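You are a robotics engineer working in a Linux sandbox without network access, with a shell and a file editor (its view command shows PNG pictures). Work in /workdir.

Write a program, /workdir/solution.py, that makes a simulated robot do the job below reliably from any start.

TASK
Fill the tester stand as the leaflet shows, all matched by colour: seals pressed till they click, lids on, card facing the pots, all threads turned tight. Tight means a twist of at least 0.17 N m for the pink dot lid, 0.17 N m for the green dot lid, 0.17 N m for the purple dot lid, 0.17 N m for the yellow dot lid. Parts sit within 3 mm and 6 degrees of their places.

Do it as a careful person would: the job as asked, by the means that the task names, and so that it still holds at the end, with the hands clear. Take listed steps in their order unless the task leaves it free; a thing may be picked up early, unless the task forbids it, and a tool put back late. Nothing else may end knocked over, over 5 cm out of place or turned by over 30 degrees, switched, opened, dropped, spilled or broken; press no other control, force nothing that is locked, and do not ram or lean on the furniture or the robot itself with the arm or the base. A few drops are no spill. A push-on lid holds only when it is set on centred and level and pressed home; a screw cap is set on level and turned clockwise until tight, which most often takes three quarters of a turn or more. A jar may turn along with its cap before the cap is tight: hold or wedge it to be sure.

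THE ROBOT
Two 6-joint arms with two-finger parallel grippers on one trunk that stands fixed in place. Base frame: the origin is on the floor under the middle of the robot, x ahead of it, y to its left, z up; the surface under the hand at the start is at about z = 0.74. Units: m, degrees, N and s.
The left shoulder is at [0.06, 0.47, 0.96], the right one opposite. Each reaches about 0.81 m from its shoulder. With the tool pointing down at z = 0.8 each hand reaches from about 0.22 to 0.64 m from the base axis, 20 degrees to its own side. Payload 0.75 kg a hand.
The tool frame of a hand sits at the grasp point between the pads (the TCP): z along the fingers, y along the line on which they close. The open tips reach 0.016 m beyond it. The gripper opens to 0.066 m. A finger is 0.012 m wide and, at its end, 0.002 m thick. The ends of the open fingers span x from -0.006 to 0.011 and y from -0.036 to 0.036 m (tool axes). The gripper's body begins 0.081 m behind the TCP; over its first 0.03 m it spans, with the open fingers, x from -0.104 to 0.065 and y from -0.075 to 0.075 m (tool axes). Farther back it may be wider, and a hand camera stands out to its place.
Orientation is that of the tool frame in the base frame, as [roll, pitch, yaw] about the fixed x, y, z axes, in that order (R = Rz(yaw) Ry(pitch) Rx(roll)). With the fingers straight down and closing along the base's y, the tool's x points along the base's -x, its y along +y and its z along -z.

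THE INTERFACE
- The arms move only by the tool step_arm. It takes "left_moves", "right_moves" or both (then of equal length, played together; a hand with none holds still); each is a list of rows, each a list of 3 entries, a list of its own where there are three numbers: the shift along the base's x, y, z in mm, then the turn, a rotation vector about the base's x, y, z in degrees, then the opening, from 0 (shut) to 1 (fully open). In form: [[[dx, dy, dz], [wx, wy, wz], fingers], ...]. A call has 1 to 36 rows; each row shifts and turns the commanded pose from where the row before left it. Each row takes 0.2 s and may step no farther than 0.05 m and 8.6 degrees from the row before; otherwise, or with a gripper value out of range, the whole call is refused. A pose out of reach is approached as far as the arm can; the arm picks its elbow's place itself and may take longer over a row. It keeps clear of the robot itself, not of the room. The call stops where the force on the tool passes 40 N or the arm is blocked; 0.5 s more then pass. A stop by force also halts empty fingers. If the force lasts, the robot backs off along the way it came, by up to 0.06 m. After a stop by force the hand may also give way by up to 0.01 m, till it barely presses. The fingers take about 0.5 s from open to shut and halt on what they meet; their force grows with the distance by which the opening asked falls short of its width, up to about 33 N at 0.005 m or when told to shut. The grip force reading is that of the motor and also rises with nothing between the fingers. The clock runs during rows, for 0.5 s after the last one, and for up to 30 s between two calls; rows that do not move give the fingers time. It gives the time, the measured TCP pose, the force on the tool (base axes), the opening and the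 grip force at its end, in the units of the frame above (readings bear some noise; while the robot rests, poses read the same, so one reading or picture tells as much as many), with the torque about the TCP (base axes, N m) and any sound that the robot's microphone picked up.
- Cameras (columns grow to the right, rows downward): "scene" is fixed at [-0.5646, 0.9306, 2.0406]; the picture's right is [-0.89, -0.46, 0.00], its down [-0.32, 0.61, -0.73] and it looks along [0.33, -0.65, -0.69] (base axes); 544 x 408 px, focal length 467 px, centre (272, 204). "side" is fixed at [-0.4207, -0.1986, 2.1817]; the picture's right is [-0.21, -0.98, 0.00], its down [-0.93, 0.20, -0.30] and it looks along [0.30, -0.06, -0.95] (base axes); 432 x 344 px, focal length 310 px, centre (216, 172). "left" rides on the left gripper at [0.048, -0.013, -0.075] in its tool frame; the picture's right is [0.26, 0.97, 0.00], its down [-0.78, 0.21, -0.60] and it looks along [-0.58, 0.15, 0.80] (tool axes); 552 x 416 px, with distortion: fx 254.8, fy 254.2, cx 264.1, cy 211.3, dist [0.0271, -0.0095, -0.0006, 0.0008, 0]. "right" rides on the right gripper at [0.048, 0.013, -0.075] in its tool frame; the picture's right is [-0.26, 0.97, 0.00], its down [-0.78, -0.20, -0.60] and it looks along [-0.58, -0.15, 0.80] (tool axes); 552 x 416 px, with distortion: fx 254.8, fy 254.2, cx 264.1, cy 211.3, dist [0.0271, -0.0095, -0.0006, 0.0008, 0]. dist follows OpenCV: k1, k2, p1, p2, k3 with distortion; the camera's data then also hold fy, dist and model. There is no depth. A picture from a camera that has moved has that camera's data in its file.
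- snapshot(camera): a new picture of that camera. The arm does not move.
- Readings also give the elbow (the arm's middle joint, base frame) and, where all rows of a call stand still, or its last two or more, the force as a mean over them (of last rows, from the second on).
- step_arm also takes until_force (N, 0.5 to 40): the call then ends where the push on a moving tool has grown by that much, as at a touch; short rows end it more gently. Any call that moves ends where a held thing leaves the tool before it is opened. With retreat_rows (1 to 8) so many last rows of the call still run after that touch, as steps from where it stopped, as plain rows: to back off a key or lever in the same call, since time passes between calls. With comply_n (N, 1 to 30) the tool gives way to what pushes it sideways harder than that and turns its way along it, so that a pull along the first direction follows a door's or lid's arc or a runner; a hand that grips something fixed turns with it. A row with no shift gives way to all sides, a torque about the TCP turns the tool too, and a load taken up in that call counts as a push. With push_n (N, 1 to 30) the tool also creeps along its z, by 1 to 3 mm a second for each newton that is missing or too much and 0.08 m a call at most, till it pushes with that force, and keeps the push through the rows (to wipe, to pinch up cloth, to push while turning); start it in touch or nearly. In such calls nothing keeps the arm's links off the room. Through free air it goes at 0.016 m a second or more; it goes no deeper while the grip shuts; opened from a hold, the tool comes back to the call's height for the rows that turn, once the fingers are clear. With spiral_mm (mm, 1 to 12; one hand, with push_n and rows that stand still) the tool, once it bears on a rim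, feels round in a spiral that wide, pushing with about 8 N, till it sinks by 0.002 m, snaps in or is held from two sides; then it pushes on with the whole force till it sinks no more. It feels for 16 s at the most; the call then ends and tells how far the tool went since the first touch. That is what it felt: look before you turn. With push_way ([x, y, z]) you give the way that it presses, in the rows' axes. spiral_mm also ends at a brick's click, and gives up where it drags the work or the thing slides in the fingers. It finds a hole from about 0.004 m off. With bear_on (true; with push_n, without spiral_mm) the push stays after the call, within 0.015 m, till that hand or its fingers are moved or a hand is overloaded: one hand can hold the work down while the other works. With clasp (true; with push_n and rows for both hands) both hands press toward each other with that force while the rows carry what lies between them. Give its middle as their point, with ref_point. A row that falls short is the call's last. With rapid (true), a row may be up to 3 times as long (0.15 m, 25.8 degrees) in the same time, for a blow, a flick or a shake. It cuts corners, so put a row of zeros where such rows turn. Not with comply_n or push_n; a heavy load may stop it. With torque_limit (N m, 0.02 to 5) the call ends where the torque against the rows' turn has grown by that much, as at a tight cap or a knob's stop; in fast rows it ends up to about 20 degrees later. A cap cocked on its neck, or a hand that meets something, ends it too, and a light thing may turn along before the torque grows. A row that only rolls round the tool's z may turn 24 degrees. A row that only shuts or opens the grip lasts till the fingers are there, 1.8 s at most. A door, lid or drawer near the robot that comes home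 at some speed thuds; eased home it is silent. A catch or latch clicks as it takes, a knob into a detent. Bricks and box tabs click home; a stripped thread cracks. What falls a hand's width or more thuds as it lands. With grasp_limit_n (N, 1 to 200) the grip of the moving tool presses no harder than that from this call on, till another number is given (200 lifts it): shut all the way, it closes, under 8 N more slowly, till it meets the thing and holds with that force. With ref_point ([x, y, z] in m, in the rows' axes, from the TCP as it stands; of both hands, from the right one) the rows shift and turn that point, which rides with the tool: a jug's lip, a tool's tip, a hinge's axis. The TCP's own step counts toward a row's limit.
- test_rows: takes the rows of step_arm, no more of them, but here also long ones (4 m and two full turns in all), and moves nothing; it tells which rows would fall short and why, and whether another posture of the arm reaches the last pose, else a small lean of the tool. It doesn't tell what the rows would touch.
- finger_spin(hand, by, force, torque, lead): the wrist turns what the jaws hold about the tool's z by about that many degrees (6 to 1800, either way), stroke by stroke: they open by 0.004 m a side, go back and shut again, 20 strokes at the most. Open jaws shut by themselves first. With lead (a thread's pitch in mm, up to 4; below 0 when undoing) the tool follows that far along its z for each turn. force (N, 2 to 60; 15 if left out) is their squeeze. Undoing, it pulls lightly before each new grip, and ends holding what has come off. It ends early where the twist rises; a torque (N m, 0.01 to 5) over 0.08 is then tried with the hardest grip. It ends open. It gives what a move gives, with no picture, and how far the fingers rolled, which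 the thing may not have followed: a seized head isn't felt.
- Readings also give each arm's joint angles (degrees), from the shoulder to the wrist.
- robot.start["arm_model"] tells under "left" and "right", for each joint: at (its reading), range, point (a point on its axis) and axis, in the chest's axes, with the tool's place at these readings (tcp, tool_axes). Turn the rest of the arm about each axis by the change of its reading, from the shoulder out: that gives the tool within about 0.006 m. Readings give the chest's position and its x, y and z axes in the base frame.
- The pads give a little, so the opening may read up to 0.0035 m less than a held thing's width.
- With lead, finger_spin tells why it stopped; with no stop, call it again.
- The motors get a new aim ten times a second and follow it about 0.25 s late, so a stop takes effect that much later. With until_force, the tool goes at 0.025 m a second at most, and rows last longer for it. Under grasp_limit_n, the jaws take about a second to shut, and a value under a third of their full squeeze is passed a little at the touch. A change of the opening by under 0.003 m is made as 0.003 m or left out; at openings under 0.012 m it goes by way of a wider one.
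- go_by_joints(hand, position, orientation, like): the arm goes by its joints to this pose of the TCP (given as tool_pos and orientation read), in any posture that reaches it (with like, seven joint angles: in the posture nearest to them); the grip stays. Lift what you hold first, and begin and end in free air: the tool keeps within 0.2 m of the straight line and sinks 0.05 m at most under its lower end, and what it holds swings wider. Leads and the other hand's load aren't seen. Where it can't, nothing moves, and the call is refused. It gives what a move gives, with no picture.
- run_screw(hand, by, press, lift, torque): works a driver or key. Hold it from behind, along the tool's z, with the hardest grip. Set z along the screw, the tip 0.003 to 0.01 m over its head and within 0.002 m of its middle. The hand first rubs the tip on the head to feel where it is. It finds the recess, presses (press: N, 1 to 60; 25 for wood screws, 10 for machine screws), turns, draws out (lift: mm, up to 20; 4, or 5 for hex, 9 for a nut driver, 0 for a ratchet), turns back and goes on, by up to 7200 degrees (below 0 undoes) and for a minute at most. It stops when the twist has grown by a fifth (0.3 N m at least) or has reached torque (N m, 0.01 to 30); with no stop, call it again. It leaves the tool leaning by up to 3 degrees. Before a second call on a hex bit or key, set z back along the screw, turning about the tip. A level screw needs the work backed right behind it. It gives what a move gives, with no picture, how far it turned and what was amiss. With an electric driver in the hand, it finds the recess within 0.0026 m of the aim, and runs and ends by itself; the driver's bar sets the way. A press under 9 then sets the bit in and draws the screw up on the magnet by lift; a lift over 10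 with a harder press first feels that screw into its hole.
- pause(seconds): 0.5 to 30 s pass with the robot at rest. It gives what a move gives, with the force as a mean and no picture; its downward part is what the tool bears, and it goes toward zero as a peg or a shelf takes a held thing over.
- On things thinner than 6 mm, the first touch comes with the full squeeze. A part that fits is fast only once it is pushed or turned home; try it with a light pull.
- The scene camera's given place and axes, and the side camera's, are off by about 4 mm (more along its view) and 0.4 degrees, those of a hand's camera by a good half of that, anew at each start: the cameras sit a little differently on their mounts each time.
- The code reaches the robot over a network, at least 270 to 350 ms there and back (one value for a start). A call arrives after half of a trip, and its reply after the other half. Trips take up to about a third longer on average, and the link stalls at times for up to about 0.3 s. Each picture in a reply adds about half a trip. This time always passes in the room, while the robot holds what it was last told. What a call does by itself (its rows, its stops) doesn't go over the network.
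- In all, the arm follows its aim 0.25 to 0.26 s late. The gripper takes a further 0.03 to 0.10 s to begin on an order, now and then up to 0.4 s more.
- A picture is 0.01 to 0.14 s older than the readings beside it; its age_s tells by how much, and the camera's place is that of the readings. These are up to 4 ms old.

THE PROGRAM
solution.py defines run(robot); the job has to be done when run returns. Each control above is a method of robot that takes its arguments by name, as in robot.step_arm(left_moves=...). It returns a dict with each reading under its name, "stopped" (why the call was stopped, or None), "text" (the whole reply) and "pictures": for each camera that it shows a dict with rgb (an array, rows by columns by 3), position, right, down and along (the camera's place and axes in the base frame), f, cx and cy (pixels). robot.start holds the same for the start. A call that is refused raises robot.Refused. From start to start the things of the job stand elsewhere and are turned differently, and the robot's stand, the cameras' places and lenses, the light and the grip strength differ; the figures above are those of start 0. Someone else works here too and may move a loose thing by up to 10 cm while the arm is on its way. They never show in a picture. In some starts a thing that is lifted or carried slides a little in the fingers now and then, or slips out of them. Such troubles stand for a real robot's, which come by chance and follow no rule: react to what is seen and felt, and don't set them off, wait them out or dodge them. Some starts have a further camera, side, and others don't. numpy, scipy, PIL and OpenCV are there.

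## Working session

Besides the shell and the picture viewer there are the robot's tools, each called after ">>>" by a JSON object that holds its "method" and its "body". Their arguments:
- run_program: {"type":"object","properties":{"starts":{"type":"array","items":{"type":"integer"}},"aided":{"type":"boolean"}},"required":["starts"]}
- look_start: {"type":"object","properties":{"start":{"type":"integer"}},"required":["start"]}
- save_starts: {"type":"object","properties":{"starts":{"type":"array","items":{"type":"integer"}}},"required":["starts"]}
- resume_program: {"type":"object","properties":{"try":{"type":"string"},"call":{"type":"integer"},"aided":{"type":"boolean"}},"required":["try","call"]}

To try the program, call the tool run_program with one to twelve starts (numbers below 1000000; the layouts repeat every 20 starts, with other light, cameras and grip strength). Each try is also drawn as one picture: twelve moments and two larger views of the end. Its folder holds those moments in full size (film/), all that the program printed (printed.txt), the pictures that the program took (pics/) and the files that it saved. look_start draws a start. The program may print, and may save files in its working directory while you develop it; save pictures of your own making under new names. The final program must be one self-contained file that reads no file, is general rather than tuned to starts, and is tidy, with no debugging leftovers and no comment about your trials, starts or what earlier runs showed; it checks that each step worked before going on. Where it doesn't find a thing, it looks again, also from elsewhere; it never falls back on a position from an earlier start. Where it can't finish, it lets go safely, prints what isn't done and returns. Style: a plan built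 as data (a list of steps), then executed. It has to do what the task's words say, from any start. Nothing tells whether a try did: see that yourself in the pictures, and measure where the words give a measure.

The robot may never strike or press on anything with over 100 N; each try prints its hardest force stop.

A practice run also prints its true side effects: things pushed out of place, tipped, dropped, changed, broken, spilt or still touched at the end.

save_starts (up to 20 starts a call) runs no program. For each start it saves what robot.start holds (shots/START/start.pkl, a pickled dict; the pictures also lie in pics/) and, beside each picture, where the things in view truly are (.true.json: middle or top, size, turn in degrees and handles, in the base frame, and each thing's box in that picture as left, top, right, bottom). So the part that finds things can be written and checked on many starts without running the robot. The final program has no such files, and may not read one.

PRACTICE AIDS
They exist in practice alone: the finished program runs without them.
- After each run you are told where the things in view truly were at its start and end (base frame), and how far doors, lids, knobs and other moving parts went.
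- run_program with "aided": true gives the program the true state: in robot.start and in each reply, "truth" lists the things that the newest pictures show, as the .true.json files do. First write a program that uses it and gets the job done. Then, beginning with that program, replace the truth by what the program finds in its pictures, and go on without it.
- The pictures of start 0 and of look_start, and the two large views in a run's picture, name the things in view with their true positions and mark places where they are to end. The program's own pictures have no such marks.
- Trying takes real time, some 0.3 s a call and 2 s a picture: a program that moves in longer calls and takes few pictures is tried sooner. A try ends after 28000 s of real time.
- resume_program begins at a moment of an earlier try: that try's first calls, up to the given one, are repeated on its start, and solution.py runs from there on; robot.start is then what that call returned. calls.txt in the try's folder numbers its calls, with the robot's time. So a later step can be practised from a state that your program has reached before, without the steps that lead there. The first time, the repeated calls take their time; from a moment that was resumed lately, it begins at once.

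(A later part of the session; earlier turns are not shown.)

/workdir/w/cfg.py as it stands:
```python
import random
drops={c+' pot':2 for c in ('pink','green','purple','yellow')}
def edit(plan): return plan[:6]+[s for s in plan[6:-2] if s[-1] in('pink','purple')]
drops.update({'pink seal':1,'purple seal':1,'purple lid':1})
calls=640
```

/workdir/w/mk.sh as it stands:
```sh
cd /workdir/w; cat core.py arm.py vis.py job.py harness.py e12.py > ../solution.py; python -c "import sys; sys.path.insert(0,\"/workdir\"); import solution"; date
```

```bash
cd /workdir/w; sed -n 420,821p job.py
```

```text
        self.find(self.stand, hand)

    # ------------------------------------------------------------ gripping

    def clearance(self, p, R, width, *but):
        points = hand_points(width) @ R.T + p
        near = [thing for thing in self.others(*but) if norm(thing.p - p) < 0.25]
        return min([solid.distance(thing.local(points)).min() for thing in near for solid in thing.solids[:2]], default=1.0)

    def approach(self, hand, thing, pose, opening, back=0.045, aside=0.0):
        """Hovers before the pose until a picture from there confirms it."""
        for _ in range(3):
            p, R = pose()
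            hover = p - back * R[:, 2]
            if not hand.reaches(hover, R, -0.008):
                break
            hand.travel(hover + aside * R[:, 1], R, opening=opening)
            if not self.see(hand, hand.look(), thing):
                self.find(thing, hand if thing is self.stand else None)
                break
            moved = norm(pose()[0] - p)
            if moved < 0.008:
                return
            if moved > 0.025:
                break
        raise Trouble(f'the {thing.name} is not where it was')

    @staticmethod
    def close(hand, width):
        if not max(width - 0.004, 0.0004) < hand.grip(0.0) < width + 0.004:
            raise Trouble('the fingers closed on the wrong width')

    def grasp(self, hand, thing, pose, aside=0.0):
        _, opening, width = GRIP[thing.kind]
        self.approach(self.use_at_stand(hand), self.stand if thing in self.seated else thing, pose, opening, aside=aside)
        self.seated = [other for other in self.seated if other is not thing]
        p, R = pose()
        if aside:
            hand.go(p - 0.04 * R[:, 2], R, 0.015)
        hand.settle(p, R, R[:, 2])
        self.close(hand, width)
        p, R = hand.pose()
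        upright = thing.R[:, 2] - R[:, 1] * (R[:, 1] @ thing.R[:, 2])
        sideways = R[:, 1] * np.sign(R[:, 1] @ thing.R[:, 1] + 1e-9)
        thing.R = np.c_[np.cross(sideways, upright / norm(upright)), sideways, upright / norm(upright)]
        thing.p = thing.p - R[:, 1] * (R[:, 1] @ (thing.p - p))
        hand.take_hold(thing)
        hand.source = p, R
        hand.go(p + UP * (0.03 if thing is self.card else 0.02), R, 0.01)
        self.see_held(hand, hand.look())

    def see_held(self, hand, view):
        """Finds how the held thing sits in the fingers, where it may have slid."""
        thing, (p, R) = hand.held, hand.pose()
        if not hand.still_holds():
            raise Trouble(f'the {thing.name} slipped out')
        if thing is not self.card:
            seeds = [(thing.p - UP * down + R[:, 0] * along, thing.R) for down in (0, 0.004, 0.008, 0.012) for along in (0, -0.004, 0.004)]
            if self.locate(view, thing, np.kron(np.eye(2), R) @ SLIDING, 0, seeds, p + R @ PAD, enough=0.5, ample=0.6) is not None:
                hand.take_hold(thing)

    def sight(self, hand):
        """Looks at the stand, and at what the hand holds."""
        view, before = hand.look(), self.stand.world(list(WELLS.values()))
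        seen = self.see(hand, view, self.stand)
        if hand.held:
            self.see_held(hand, view)
        if not seen:
            self.find(self.stand, hand)
        if not seen or norm(self.stand.world(list(WELLS.values())) - before, axis=1).max() > 0.025:
            raise Trouble('the stand is not where it was')

    def line_up(self, hand, pose, tolerance):
        """Comes down to a pose just above the stand, and corrects it by pictures."""
        p, R = pose()
        hand.go(p + UP * 0.008, R, 0.012, push=(0, 0, 0))
        hand.go(p, R, 0.006)
        for _ in range(4):
            self.sight(hand)
            miss = norm(hand.miss(*pose())[:2])
            hand.nudge(*pose())
            if miss < tolerance:
                break

    def let_go(self, hand, opening):
        hand.play([hand.q], push=(0, 0, 0), learn=False)
        hand.held = None
        hand.grip(opening)

    def recover(self):
        """Draws the hands up after a trouble. What is carried stays in the hand."""
        for hand in self.hands:
            if not hand.parked and hand.command:
                if not hand.still_holds():
                    self.let_go(hand, max(hand.opening, min(1.0, hand.width / 0.066 + 0.2)))
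                with suppress(Trouble):
                    hand.rise_to(hand.free_height())

    def withdraw(self):
        """Puts back what is still held, and takes both hands clear."""
        for hand in self.hands:
            if hand.held:
                (p, R), opening = hand.source, GRIP[hand.held.kind][1]
                with suppress(Trouble):
                    self.use(hand).travel(p + UP * 0.012, R)
                    hand.lower(p, R, 4, 2)
                self.let_go(hand, opening)
            with suppress(Trouble):
                hand.park()

    # ------------------------------------------------------------ pots, seals and lids

    def seat_of(self, thing):
        return self.stand.world(WELLS[thing.colour] + UP * SEAT[thing.kind][0])

    def best_grip(self, hand, tilt, thing, base, axes, preferred, *ignored):
        """The cost and the attitude of the best grip on a round thing at this pose, at a tilt from its axis."""
        height, opening, _ = GRIP[thing.kind]
        options = [(np.inf, None)]
        for heading in range(0, 360, 10):
            R = axes @ attitude(heading, tilt)
            p = base + axes[:, 2] * height - R @ PAD
            if R[2, 2] < -0.6 and hand.reaches(p, R, 0.004) and hand.reaches(at_height(p, CARRY_HEIGHT), R, 0.004):
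                room = min(self.clearance(p, R, 0.066 * opening, *ignored), p[2] + (hand_points(0.066 * opening) @ R[2]).min() - TABLE)
                options.append((abs(wrap(bearing(-R[:, 0]) - preferred)) / 40 + 3 * (1 + R[2, 2]) + 1000 * max(0, 0.003 - room), R))
        return min(options, key=lambda option: option[0])

    def seat_grip(self, hand, tilt, thing):
        own = [self.parts[kind, thing.colour] for kind in KINDS]
        return self.best_grip(hand, tilt, thing, self.seat_of(thing), self.stand.R, self.stand.yaw + 90, *own)

    def take(self, thing, tilts, later_cost, limit):
        """Takes a round thing by the grip that costs least, with what the tilt costs later. Returns the hand, if any does."""
        choices = [(limit, None, None)]
        for hand, tilt in itertools.product(self.hands, tilts):
            later = later_cost(hand, tilt)
            if later < limit:
                cost, R = self.best_grip(hand, tilt, thing, thing.p, thing.R, hand.radial(thing.p), thing)
                choices.append((cost + later, hand, R))
        _, hand, R = min(choices, key=lambda choice: choice[0])
        if hand:
            self.grasp(hand, thing, lambda: (thing.world(UP * GRIP[thing.kind][0]) - R @ PAD, R))
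        return hand

    def pick_up(self, thing):
        """Takes a round thing so that it can be set on its seat, if need be after setting it down afresh."""
        self.pick_ups[thing] += 1
        thing.astray |= self.pick_ups[thing] > 2
        for _ in range(3):
            if thing.astray and thing not in self.seated:
                self.find(thing)
                looker = self.use(self.nearest_hand(thing.p))
                view = looker.overlook(thing.p, distance=0.2)
                if view:
                    self.see(looker, view, thing)
            hand = self.take(thing, range(0, 46, 3), lambda hand, tilt: tilt / 7 + self.seat_grip(hand, tilt, thing)[0], 25)
            if hand:
                return hand
            self.set_upright(thing)
        raise Trouble(f'the {thing.name} does not stay upright')

    def set_upright(self, thing):
        """Takes a thing any way it can, and sets it down on the free table as upright as the hand allows."""
        hand = self.take(thing, range(0, 181, 10), lambda hand, tilt: tilt / 20, 40)
        if not hand:
            raise Trouble(f'no hand can take the {thing.name}')
        tilt = min(np.degrees(np.arccos(-hand.hold[1][2, 2])), 50)
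        places = []
        for spot in self.free_spots:
            cost, R = self.best_grip(hand, tilt, thing, spot + UP * 0.004, np.eye(3), hand.radial(spot), thing)
            crowded = any(norm(other.local(spot) / (other.solids[0].half + 0.045), np.inf) < 1 for other in self.others(thing))
            places.append((cost + 10 * crowded + 15 * norm(spot[:2] - [0.42, 0]), spot, R))
        cost, spot, R = min(places, key=lambda place: place[0], default=(np.inf, None, None))
        if cost == np.inf:
            raise Trouble(f'there is no room to set the {thing.name} down')
        hand.travel(at_height(spot - R @ PAD, CARRY_HEIGHT), R)
        hand.carry()
        p = hand.pose()[0] - UP * (thing.lowest() - TABLE)
        hand.go(p + UP * 0.008, R, 0.012)
        hand.lower(p, R, 4, 2)
        self.let_go(hand, 1.0)
        hand.go(p - 0.05 * R[:, 2], R, 0.012)
        thing.astray = True

    def holder(self, thing):
        return next((self.use(hand) for hand in self.hands if hand.held is thing), None)

    def set_on(self, kind, colour):
        thing, opening = self.parts[kind, colour], GRIP[kind][1]
        hand = self.holder(thing) or self.pick_up(thing)
        tilt = np.degrees(np.arcsin(-hand.hold[1][0, 2]))
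        cost, grip = self.seat_grip(hand, tilt, thing)
        heading = bearing(-grip[:, 0]) if cost < np.inf else hand.radial(self.seat_of(thing))

        def pose(above, ahead=0.0):
            R = attitude(heading, tilt)
            R = turn(np.degrees(np.cross(R @ hand.hold[1][:, 2], UP))) @ R
            return self.seat_of(thing) + rz(heading) @ [ahead, 0, above] - R @ hand.hold[0], R

        hand.travel(*pose(CARRY_HEIGHT - 0.01 - pose(0)[0][2]))
        self.sight(hand)
        for ahead in (0, 0.0015, -0.0015):
            self.line_up(hand, lambda: pose(SEAT[kind][1] + 0.004, ahead), 0.0015)
            if hand.feel_in(*pose(0, ahead)) < 0.003:
                break
        if -hand.miss(*pose(0))[2] > SEAT[kind][1] / 2 + 0.002:
            raise Trouble(f'the {thing.name} does not go down')
        self.let_go(hand, min(opening, 0.93))
        thing.p, thing.R = self.seat_of(thing), np.eye(3)
        self.seated.append(thing)
        hand.go(hand.pose()[0] + UP * 0.045, hand.pose()[1], 0.015)
        if not (self.sits(hand, hand.look(), thing) or self.sits(hand, hand.overlook(thing.p, distance=0.22), thing)):
            raise Trouble(f'the {thing.name} does not sit right')

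    def sits(self, hand, view, thing):
        """Whether the picture shows the thing on its seat."""
        if not (view and self.see(hand, view, self.stand)):
            return False
        if thing.kind == 'seal':
            return view.shows_seal(thing)
        seat = self.seat_of(thing)
        seeds = [(seat + UP * up, np.eye(3)) for up in (0, 0.004, 0.008)]
        if self.locate(view, thing, UNSETTLED, 0.008, seeds, enough=0.45, ample=0.6) is None:
            return False
        if norm((thing.p - seat)[:2]) > 0.003 or thing.p[2] - seat[2] > 0.004:
            return False
        thing.p, thing.R = seat, np.eye(3)
        return True

    def bear_on(self, hand, thing, height, opening):
        """Sets the tips of the parted fingers on top of a seated thing."""
        R = attitude(self.stand.yaw + 90)

        def pose():
            return thing.p + UP * (height + 0.002) - R @ TIP, R

        self.approach(hand, self.stand, pose, opening, 0.035)
        hand.settle(*pose(), -UP)
        hand.lower(pose()[0] - UP * 0.002, R, 2, 8)
        if hand.miss(*pose())[2] > 0.0065:
            raise Trouble(f'the fingers miss the {thing.name}')

    def press_seal(self, colour):
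        seal = self.parts['seal', colour]
        hand = self.use_at_stand(self.nearest_hand(seal.p))
        if not any(self.snaps(hand, seal) for _ in range(2)):
            raise Misplaced(f'the {seal.name} did not click')
        seal.p = self.seat_of(seal) - UP * 0.002

    def snaps(self, hand, seal):
        """Presses harder and harder till the click is heard."""
        self.bear_on(hand, seal, 0.0063, 0.35)
        hand.sounds, q = '', hand.q
        for force in (26, 34, 41, 47):
            if 'snap' in hand.sounds or not hand.play([q] * 3, push=(0, 0, -force)):
                break
        hand.play([hand.q] * 3, push=(0, 0, 0), learn=False)
        hand.rise_to(CARRY_HEIGHT)
        return 'snap' in hand.sounds

    def screw_on(self, colour):
        """Runs the lid down, tightens it, and proves by a stop on torque that it bears the twist asked."""
        lid = self.parts['lid', colour]
        hand = self.use_at_stand(self.nearest_hand(lid.p))
        for proofs in ((1.2, 1.05), (1.05, 1.0)):
            self.run_down(hand, lid)
            for proof in proofs:
                self.twist(hand, lid, 80, 4)
                if 'torque' in self.twist(hand, lid, 48, 1, torque_limit=proof * TIGHT):
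                    return
        raise Misplaced(f'the {lid.name} is not tight')

    def run_down(self, hand, lid):
        """Runs the lid down its thread in two strokes of the wrist, with a push that keeps the pot from turning."""
        def pose(heading=self.stand.yaw + 90):
            R = attitude(heading)
            return self.seat_of(lid) + UP * 0.0135 - R @ [0.0005, 0, PAD[2]], R

        self.approach(hand, self.stand, pose, 0.93, 0.04)
        for _ in range(2):
            hand.roll_to(-155)
            hand.settle(*pose(hand.radial(lid.p) + 155), -UP)
            self.close(hand, GRIP['lid'][2])
            for angle in (0, 155):
                hand.play([hand.q] * 2, push=(0, 0, -12))
                hand.roll_to(angle)
            self.let_go(hand, 0.93)
            hand.rise_to(0.84)
        hand.roll_to(0)
        lid.p = self.seat_of(lid) - UP * 0.004

    def twist(self, hand, lid, sweep, stages, **options):
        """Turns the lid by the fingertips under a firm, slanting push that wedges the pot in its well. Returns why it stopped."""
        self.bear_on(hand, lid, 0.024, 0.58)
        middle, R, way, force = hand.p + hand.R @ TIP, hand.R, rz(hand.radial(lid.p)) @ [0.22, 0, -0.975], 28
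        path = [inverse(hand.hand, middle - rz(-angle) @ R @ TIP, rz(-angle) @ R) for angle in range(0, sweep + 1, 4)]
        for part, limits in [(path[:1] * 3, {}), (path[:1] * 2, {})] + [(part, options) for part in np.split(np.array(path[1:]), stages)]:
            if not hand.play(part, push=force * way, **limits):
                break
            force += np.clip(0.8 * (34.5 - hand.force), -4, 6)
        reason = hand.stopped or ''
        hand.play([hand.q] * 3, push=(0, 0, 0), learn=False)
        hand.rise_to(CARRY_HEIGHT)
        return reason

    # ------------------------------------------------------------ the card

    @staticmethod
    def card_grip(p, R, tilt):
        """The pose of fingers that pinch the top of a card, tipped along it."""
        axes = R @ attitude(0, tilt)
        return p + R @ [-0.03, 0, GRIP['card'][0]] - axes @ PAD, axes

    def card_tilt(self, hand, *places):
        return next((tilt for tilt in range(0, 37, 3) if all(hand.reaches(*self.card_grip(*place, tilt), 0.006) for place in places)), 36)

    def pick_up_card(self):
        card, hand = self.card, self.hands[0]
        tilt = self.card_tilt(hand, (card.p + UP * 0.04, card.R), (self.stand.world(SLOT + UP * 0.07), self.stand.R @ ry(-CARD_SLANT)))
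        self.grasp(hand, card, lambda: self.card_grip(card.p, card.R, tilt), aside=-0.05)
        return hand

    def second_view(self):
        """The right hand's picture of the slot, placed so that the stand is where the left hand saw it."""
        hand, p, R, seen_by = self.hands[1], self.stand.p, self.stand.R, self.stand_seen_by
        for heading in (50, 60, 40):
            view = hand.overlook(self.stand.world(SLOT + UP * 0.05), self.stand.yaw + 90 + heading, 0.4, 20)
            if view and self.see(hand, view, self.stand):
                back = R @ self.stand.R.T
                view.eye, view.axes = back @ (view.eye - self.stand.p) + p, back @ view.axes
                displace(self.body(self.stand), p - self.stand.p, back, self.stand.p)
                self.stand_seen_by = seen_by
                yield view

    def watch_card(self, hand):
        """Finds how the card sits in the fingers, whose own camera sees it only edge-on."""
        card, (p, R) = self.card, hand.pose()
        freedom = np.kron(np.eye(2), R) * [0.005, 0.0002, 0.005, 0.2, 5, 0.3]
        seeds = [(card.p - UP * down, card.R) for down in (0, 0.006, 0.012, -0.006, 0.018)]
        if not any(self.locate(view, card, freedom, 0, seeds, p + R @ PAD, enough=0.5, ample=0.7) is not None for view in self.second_view()):
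            raise Trouble('the card cannot be made out in the hand')
        hand.take_hold(card)

    def insert_card(self):
        """Dips the near corner into the slot, draws it against the slot's end and lets the far corner sink."""
        card = self.card
        hand = self.holder(card) or self.pick_up_card()

        def pose(inside, above):
            """The card's near corner so far from its place along the slot, and so far above the rail."""
            R = self.stand.R @ ry(-CARD_SLANT) @ hand.hold[1].T
            return self.stand.world(at_height(SLOT + card.foot, RAIL_TOP) + [inside, 0, above]) - R @ hand.lever(), R

        hand.travel(*pose(0.01, 0.04))
        self.sight(hand)
        self.watch_card(hand)
        self.line_up(hand, lambda: pose(0.008, 0.006), 0.001)
        hand.lower(*pose(0.008, -0.009), 8, 0)
        self.watch_card(hand)
        if self.stand.local(card.world(card.foot))[2] > RAIL_TOP - 0.005:
            raise Trouble('the card misses the slot')
        hand.feel([pose(inside, -0.009)[0] for inside in np.linspace(0.006, -0.005, 6)], pose(0, 0)[1])
        self.let_go(hand, GRIP['card'][1])
        hand.go(hand.pose()[0] + UP * 0.045, hand.pose()[1], 0.01)

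    def card_lean(self):
        """Makes sure that the card is down in the slot, and tells how far it leans to the rear."""
        card = self.card
        for view in self.second_view():
            slot, R = self.stand.world(SLOT), self.stand.R
            seeds = [(slot, R @ turn([lean, 0, 0])) for lean in (0, 5, -5)]
            if self.locate(view, card, np.kron(np.eye(2), R) @ SLOTTED, 0, seeds, enough=0.55, ample=0.9) is not None:
                off, askew = (card.p - slot) @ R, rotvec(R.T @ card.R)
                if abs(off[0]) > 0.004 or off[2] > 0.005 or abs(askew[1]) > 2.5:
                    raise Misplaced('the card is not down in the slot')
                self.locate(view, card, np.kron(np.eye(2), R) @ (SLOTTED * [0.3, 1, 0.1, 1, 0, 1]), 0, [(slot, R @ turn([askew[0], 0, 0]))])
                return -rotvec(R.T @ card.R)[0]
        self.find(card)
        raise Misplaced('the card is not in the slot')

    def straighten_card(self):
        for tolerated in (1.3, 1.3, 1.7, 2.1, 2.5):
            lean = self.card_lean()
            if abs(lean) < tolerated:
                return
            self.rock_card(lean)
        raise Trouble('the card still leans')

    def rock_card(self, lean):
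        """Tips a leaning card right over, which sets its foot against one side of the slot, and then back flat onto that side."""
        hand, start = self.use_at_stand(self.hands[0]), 0.0016 * abs(lean)
        tilt = self.card_tilt(hand, (self.stand.world(SLOT + UP * 0.05), self.stand.R))

        def pose(over=start):
            return self.card_grip(self.stand.world(SLOT + [0, over * np.sign(lean), 0]), self.stand.R, tilt)

        self.approach(hand, self.stand, pose, 0.25)
        self.line_up(hand, pose, 0.001)
        for first, last in ((start, 0.0155), (0.0155, -0.006), (-0.006, -0.0086)):
            hand.feel([pose(over)[0] for over in np.linspace(first, last, int(abs(last - first) / 0.001) + 2)], pose()[1])
        hand.grip(0.45)
        hand.go(hand.pose()[0] + UP * 0.045, hand.pose()[1], 0.01)
```

```bash
cd /workdir/w; cat main.py harness.py e12.py
```

```text
# ---------------------------------------------------------------- the plan

Step = namedtuple('Step', 'what action arguments', defaults=[()])
ATTEMPTS = 6

PLAN = [
    Step('find the stand and the parts', Job.survey),
    Step('bring the stand within reach', Job.bring_stand),
    *[Step(f'set the {colour} pot in its well', Job.set_on, ('pot', colour)) for colour in COLOURS],
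    *[step for colour in COLOURS for step in (Step(f'lay the {colour} seal on its pot', Job.set_on, ('seal', colour)),
                                              Step(f'press the {colour} seal till it clicks', Job.press_seal, (colour,)))],
    *[step for colour in COLOURS for step in (Step(f'set the {colour} lid on its pot', Job.set_on, ('lid', colour)),
                                              Step(f'screw the {colour} lid tight', Job.screw_on, (colour,)))],
    Step('put the card in the slot, facing the pots', Job.insert_card),
    Step('stand the card straight', Job.straighten_card),
]


def run(robot):
    job, failures, done = Job(robot), Counter(), 0
    while done < len(PLAN) and max(failures.values(), default=0) < ATTEMPTS:
        step = PLAN[done]
        try:
            step.action(job, *step.arguments)
            done += 1
        except Trouble as trouble:
            print(f'Trouble with "{step.what}": {trouble}.')
            failures[step] += 1
            job.recover()
            done -= isinstance(trouble, Misplaced)
    job.withdraw()
    print('The stand is filled.' if done == len(PLAN) else 'Not done: ' + '; '.join(step.what for step in PLAN[done:]) + '.')


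# ======== dev harness
import pickle, time, traceback, os
np.set_printoptions(precision=4, suppress=True, linewidth=200)
class Spy:
    def __init__(s,r): s.r=r; s.start=r.start; s.tr={}; s.n=0; s.t=0; s.Refused=r.Refused; s.log=[]; s.note('start',{},r.start)
    def note(s,n,k,rep):
        s.t=rep.get('time_s',s.t); s.log.append((n,{a:b for a,b in k.items() if not a.endswith('moves')},{a:b for a,b in rep.items() if a not in('pictures','text')}))
        for t in rep.get('truth',[]): s.tr[t['name']]=t
        if n not in('snapshot','start'):
            for l in rep['text'].split('\n'):
                if l and not l.startswith(('left','right','time_s','chest','stops so far')): say('  >>',l[:200])
                elif 'short' in l or 'measured' in l: say('  >>',l[:200])
    def __getattr__(s,n):
        def f(**k):
            rep=getattr(s.r,n)(**k); s.n+=1; s.note(n,k,rep); return rep
        return f
LOG=[]; SPY=None
def say(*a):
    l='[%d %.0fs] '%(SPY.n,SPY.t)+' '.join(str(x) for x in a); open('trace.txt','a').write(l+'\n')
def tname(t): return {'stand':'tester stand','card':'header card'}.get(t.kind) or t.name.replace(' lid',' dot lid')
HT={'pot':.042,'seal':.016,'lid':.024,'card':.1,'stand':.028}
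def tpos(t):
    r=SPY.tr.get(tname(t)); return r and (np.array(r['centre'])-[0,0,HT[t.kind]/2],r['yaw'],r['tilt'])
def mm(v): return str(np.round(np.asarray(v)*1e3,1).tolist()).replace(' ','')
VIEWS=[]
_look=Hand.look
def look(h):
    v=_look(h); v.n=SPY.n; v.hand=h.hand; v.fits=[]; v.pose=h.pose(); v.width=h.width; v.mount=h.mount; v.truth=dict(SPY.tr); VIEWS.append({k:getattr(v,k) for k in('picture','n','hand','fits','pose','width','mount','truth')}); return v
Hand.look=look
_match=View.match
def match(v,*a,**k):
    r=_match(v,*a,**k); v.sup.append(round(float(r[1]),2)); return r
View.match=match
_locate=Job.locate
def locate(j,v,t,*a,**k):
    v.sup=[]; before=t.p; st={o.name:(o.p,o.R) for o in j.others()}; eye=(v.eye,v.axes); r=_locate(j,v,t,*a,**k); T=tpos(t)
    v.fits.append((t.name,st,{o.name:(o.p,o.R) for o in j.others()},[o.name for o in j.body(t)],eye))
    say(' ',v.hand[0],'see',t.name,v.sup[:8],'NO' if r is None else 'd%s tilt%.1f'%(mm(t.p-before) if before is not None else '',np.degrees(np.arccos(min(1,t.R[2,2]))))+(' err%s'%mm(t.p-T[0]) if T else '')+(' yaw%.1f'%wrap(t.yaw-T[1]) if T and t.kind in('stand','card') else ''))
    return r
Job.locate=locate
def traced(cls,name,after=None):
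    f=getattr(cls,name)
    def g(s,*a,**k):
        if name in('find','approach','drag_stand'): say(name,*[getattr(x,'name',None) or getattr(x,'hand',None) or x for x in a if isinstance(x,(str,Thing,Hand))])
        r=f(s,*a,**k)
        if after: after(s,r,*a)
        return r
    setattr(cls,name,g)
def errs(h): return '%s lean%s roll%.1f rise%.1f'%(h.hand,h.lean.round(1),h.roll,h.rise*1e3)
traced(Job,'find'); traced(Job,'find_roll',lambda s,r,h:say(errs(h),mm(h.mount_shifts))); traced(Job,'drag_stand',lambda s,r:say('stand',s.stand.p,round(s.stand.yaw),'true',tpos(s.stand)))
traced(Job,'approach',lambda s,r,h,*a:say('  q',h.q.round(0),errs(h)))
traced(Hand,'settle',lambda h,r,p,R,w:say('  settled off',mm(h.pose()[0]-p)))
traced(Job,'bear_on',lambda s,r,h,t,height,o:say('  contact %.1f'%(1e3*(h.pose()[0]+h.pose()[1]@TIP-t.p)[2]-1e3*height)))
traced(Job,'sits',lambda s,r,h,v,t:say('  sits',r))
traced(Job,'see_held',lambda s,r,h,v:say('  held',mm(h.hold[0]),'w',h.width))
traced(Job,'let_go',lambda s,r,h,o:say('  z %.4f'%h.pose()[0][2]))
traced(Job,'twist',lambda j,r,h,l,sw,st:say('  twists',st,r[:60]))
def pose_(t):
    r=SPY.tr.get(tname(t)); return 'est c%s t%d'%(mm(t.p+t.R[:,2]*HT[t.kind]/2),np.degrees(np.arccos(np.clip(t.R[2,2],-1,1))))+(' true c%s t%d'%(mm(r['centre']),r['tilt']) if r else '')
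traced(Job,'see_astray',lambda j,r,v,t:say('  astray',t.name,r,pose_(t)))
traced(Job,'set_upright',lambda j,r,t:say('  set_upright',t.name,pose_(t)))
_grasp=Job.grasp
def grasp(j,h,t,pose,**k):
    R=pose()[1]; say('  grasp',t.name,h.hand,'hand tilt %d tau %d'%(np.degrees(np.arccos(-R[2,2])),np.degrees(np.arccos(np.clip(-R[:,2]@t.R[:,2],-1,1)))),pose_(t)); _grasp(j,h,t,pose,**k)
Job.grasp=grasp
import random
DROPS={}; ARM=[None]
_travel=Hand.travel
def travel(h,p,R,**k):
    if h.held and DROPS.get(h.held.name,0)>0 and norm((p-h.pose()[0])[:2])>0.08:
        DROPS[h.held.name]-=1; ARM[0]=random.choices([0,1,2],[.12,.73,.15])[0]
    try: _travel(h,p,R,**k)
    finally: ARM[0]=None
Hand.travel=travel
_call=Arm.call
def call(a,control,**k):
    key=a.hand+'_moves'
    if ARM[0] is not None and key in k:
        ARM[0]-=1
        if ARM[0]<0:
            ARM[0]=None; rows=k[key]; n=random.randrange(len(rows)); o=min(1,a.width/.066+.15)
            rows=rows[:n]+[[r[0],r[1],o] for r in rows[n:n+3]]; _call(a,control,**{key:rows+[[[0,0,0],[0,0,0],o]]})
            rep=_call(a,control,**{key:[[[0,0,0],[0,0,0],0.0]]*4}); a.stopped=rep['stopped']='stopped: injected drop'; say('DROP',a.held.name,n,len(k[key]),pose_(a.held)); return rep
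    return _call(a,control,**k)
Arm.call=call
traced(Hand,'feel_in',lambda h,r,p,R:say('  feel_in %.1f'%(r*1e3)))
traced(Job,'snaps',lambda j,r,h,l:say('  snaps',r))
traced(Job,'card_lean',lambda s,r:say('  card lean %.1f'%r,'true',report(s).split('cac')[1] if SPY.tr else ''))
PLAYS=[]; _play=Arm.play
def play(a,path,*x,**k):
    q0,b0,w0=a.q,a.bias,a.way; r=_play(a,path,*x,**k); PLAYS.append(dict(n=SPY.n,hand=a.hand,q0=q0,want=path[-1],last=path[-2] if len(path)>1 else q0,rows=len(path),q=a.q,bias=b0,way0=w0,way=a.way,push=a.push,ok=r)); return r
Arm.play=play

_ft=Job.free_table
def ft(j,g):
    r=_ft(j,g); j.free=r; return r
Job.free_table=ft
def cb(j,r):
    im=cv2.resize(np.uint8(j.free)*200,None,fx=2,fy=2,interpolation=cv2.INTER_NEAREST); u=lambda x,y:(int((y+.36)/.002),int((x-.16)/.002))
    cv2.rectangle(im,u(r[0]-.055,r[1]-.15),u(r[0]+.055,r[1]+.15),100); cv2.imwrite('free.png',im[::-1,::-1]); say('berth',r)
traced(Job,'choose_berth',cb)
def dump():
    pickle.dump(PLAYS,open('plays.pkl','wb'))
    pickle.dump(VIEWS,open('views.pkl','wb')); pickle.dump(SPY.log,open('log.pkl','wb'))

def state(job):
    T={t.name:(t.p,t.R) for t in job.others()}
    H=[{k:(v.name if isinstance(v,Thing) else v) for k,v in h.__dict__.items() if k!='robot'} for h in job.hands]
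    return dict(T=T,H=H,seen=job.stand_seen_by and job.stand_seen_by.hand,seated=[t.name for t in job.seated],berth=job.berth)
def restore(job,st):
    A={t.name:t for t in (job.stand,job.card,*job.parts.values())}
    for n,p in st['T'].items(): A[n].p,A[n].R=p
    for h,d in zip(job.hands,st['H']): h.__dict__.update(d); h.held=A.get(h.held)
    job.seated=[A[n] for n in st['seated']]; job.berth=st['berth']; job.stand_seen_by={h.hand:h for h in job.hands}.get(st.get('seen'))
def report(job):
    s=SPY.tr.get('tester stand'); o=[]
    for t in (*job.parts.values(),job.card):
        T=tpos(t)
        if T and t in job.seated or t is job.card:
            d=(T[0]-[*s['centre'][:2],.74])@rz(s['yaw'])-(SLOT if t is job.card else WELLS[t.colour]); o.append('%s%s t%d'%(t.name[:2]+t.kind[0],str(np.round(d*1e3).astype(int).tolist()).replace(' ',''),T[2]))
    return ' '.join(o)
def mkplan(colours=COLOURS):
    return ([('survey',),('bring_stand',)]+[('set_on','pot',c) for c in colours]+[s for c in colours for s in (('set_on','seal',c),('press_seal',c))]
      +[s for c in colours for s in (('set_on','lid',c),('screw_on',c))]+[('insert_card',),('straighten_card',)])
def run(robot):
    global SPY
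    SPY=Spy(robot); job=Job(SPY); cfg={}; exec(open('/workdir/w/cfg.py').read(),cfg); k=0
    if cfg.get('resume') and robot.start['time_s']>1:
        run_,call=cfg['resume']; k,st=pickle.load(open(f'/workdir/runs/{run_}/states.pkl','rb'))[call]; restore(job,st); k=cfg.get('first',k); SPY.n=call; SPY.log=SPY.log*(call+1)
    states={}; plan=mkplan(cfg.get('colours',COLOURS))[:cfg.get('stop')]; failures=Counter()
    DROPS.update(cfg.get('drops',{})); plan=cfg['edit'](plan) if 'edit' in cfg else plan
    if 'hook' in cfg: cfg['hook'](globals(),job)
    try:
        while k<len(plan) and SPY.n<cfg.get('calls',1000) and max(failures.values(),default=0)<cfg.get('attempts',6):
            step=plan[k]; states[SPY.n]=(k,state(job)); say('=====',k,*step)
            try: getattr(job,step[0])(*step[1:]); k+=1
            except Trouble as t:
                say('TROUBLE',t); failures[k]+=1
                job.recover(); k-=isinstance(t,Misplaced)
        job.withdraw()
        if k<len(plan): print('NOT DONE',plan[k])
    except Exception: say(traceback.format_exc()); print(traceback.format_exc()[-200:])
    pickle.dump(states,open('states.pkl','wb')); dump(); say(report(job)) if SPY.tr else 0; print(SPY.n,report(job) if SPY.tr else '')
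```

```bash
cd /workdir/w; sh mk.sh; tail -5 /workdir/solution.py | cut -c1-150
```

```text
                job.recover(); k-=isinstance(t,Misplaced)
        job.withdraw()
        if k<len(plan): print('NOT DONE',plan[k])
    except Exception: say(traceback.format_exc()); print(traceback.format_exc()[-200:])
    pickle.dump(states,open('states.pkl','wb')); dump(); say(report(job)) if SPY.tr else 0; print(SPY.n,report(job) if SPY.tr else '')
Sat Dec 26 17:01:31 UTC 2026
```

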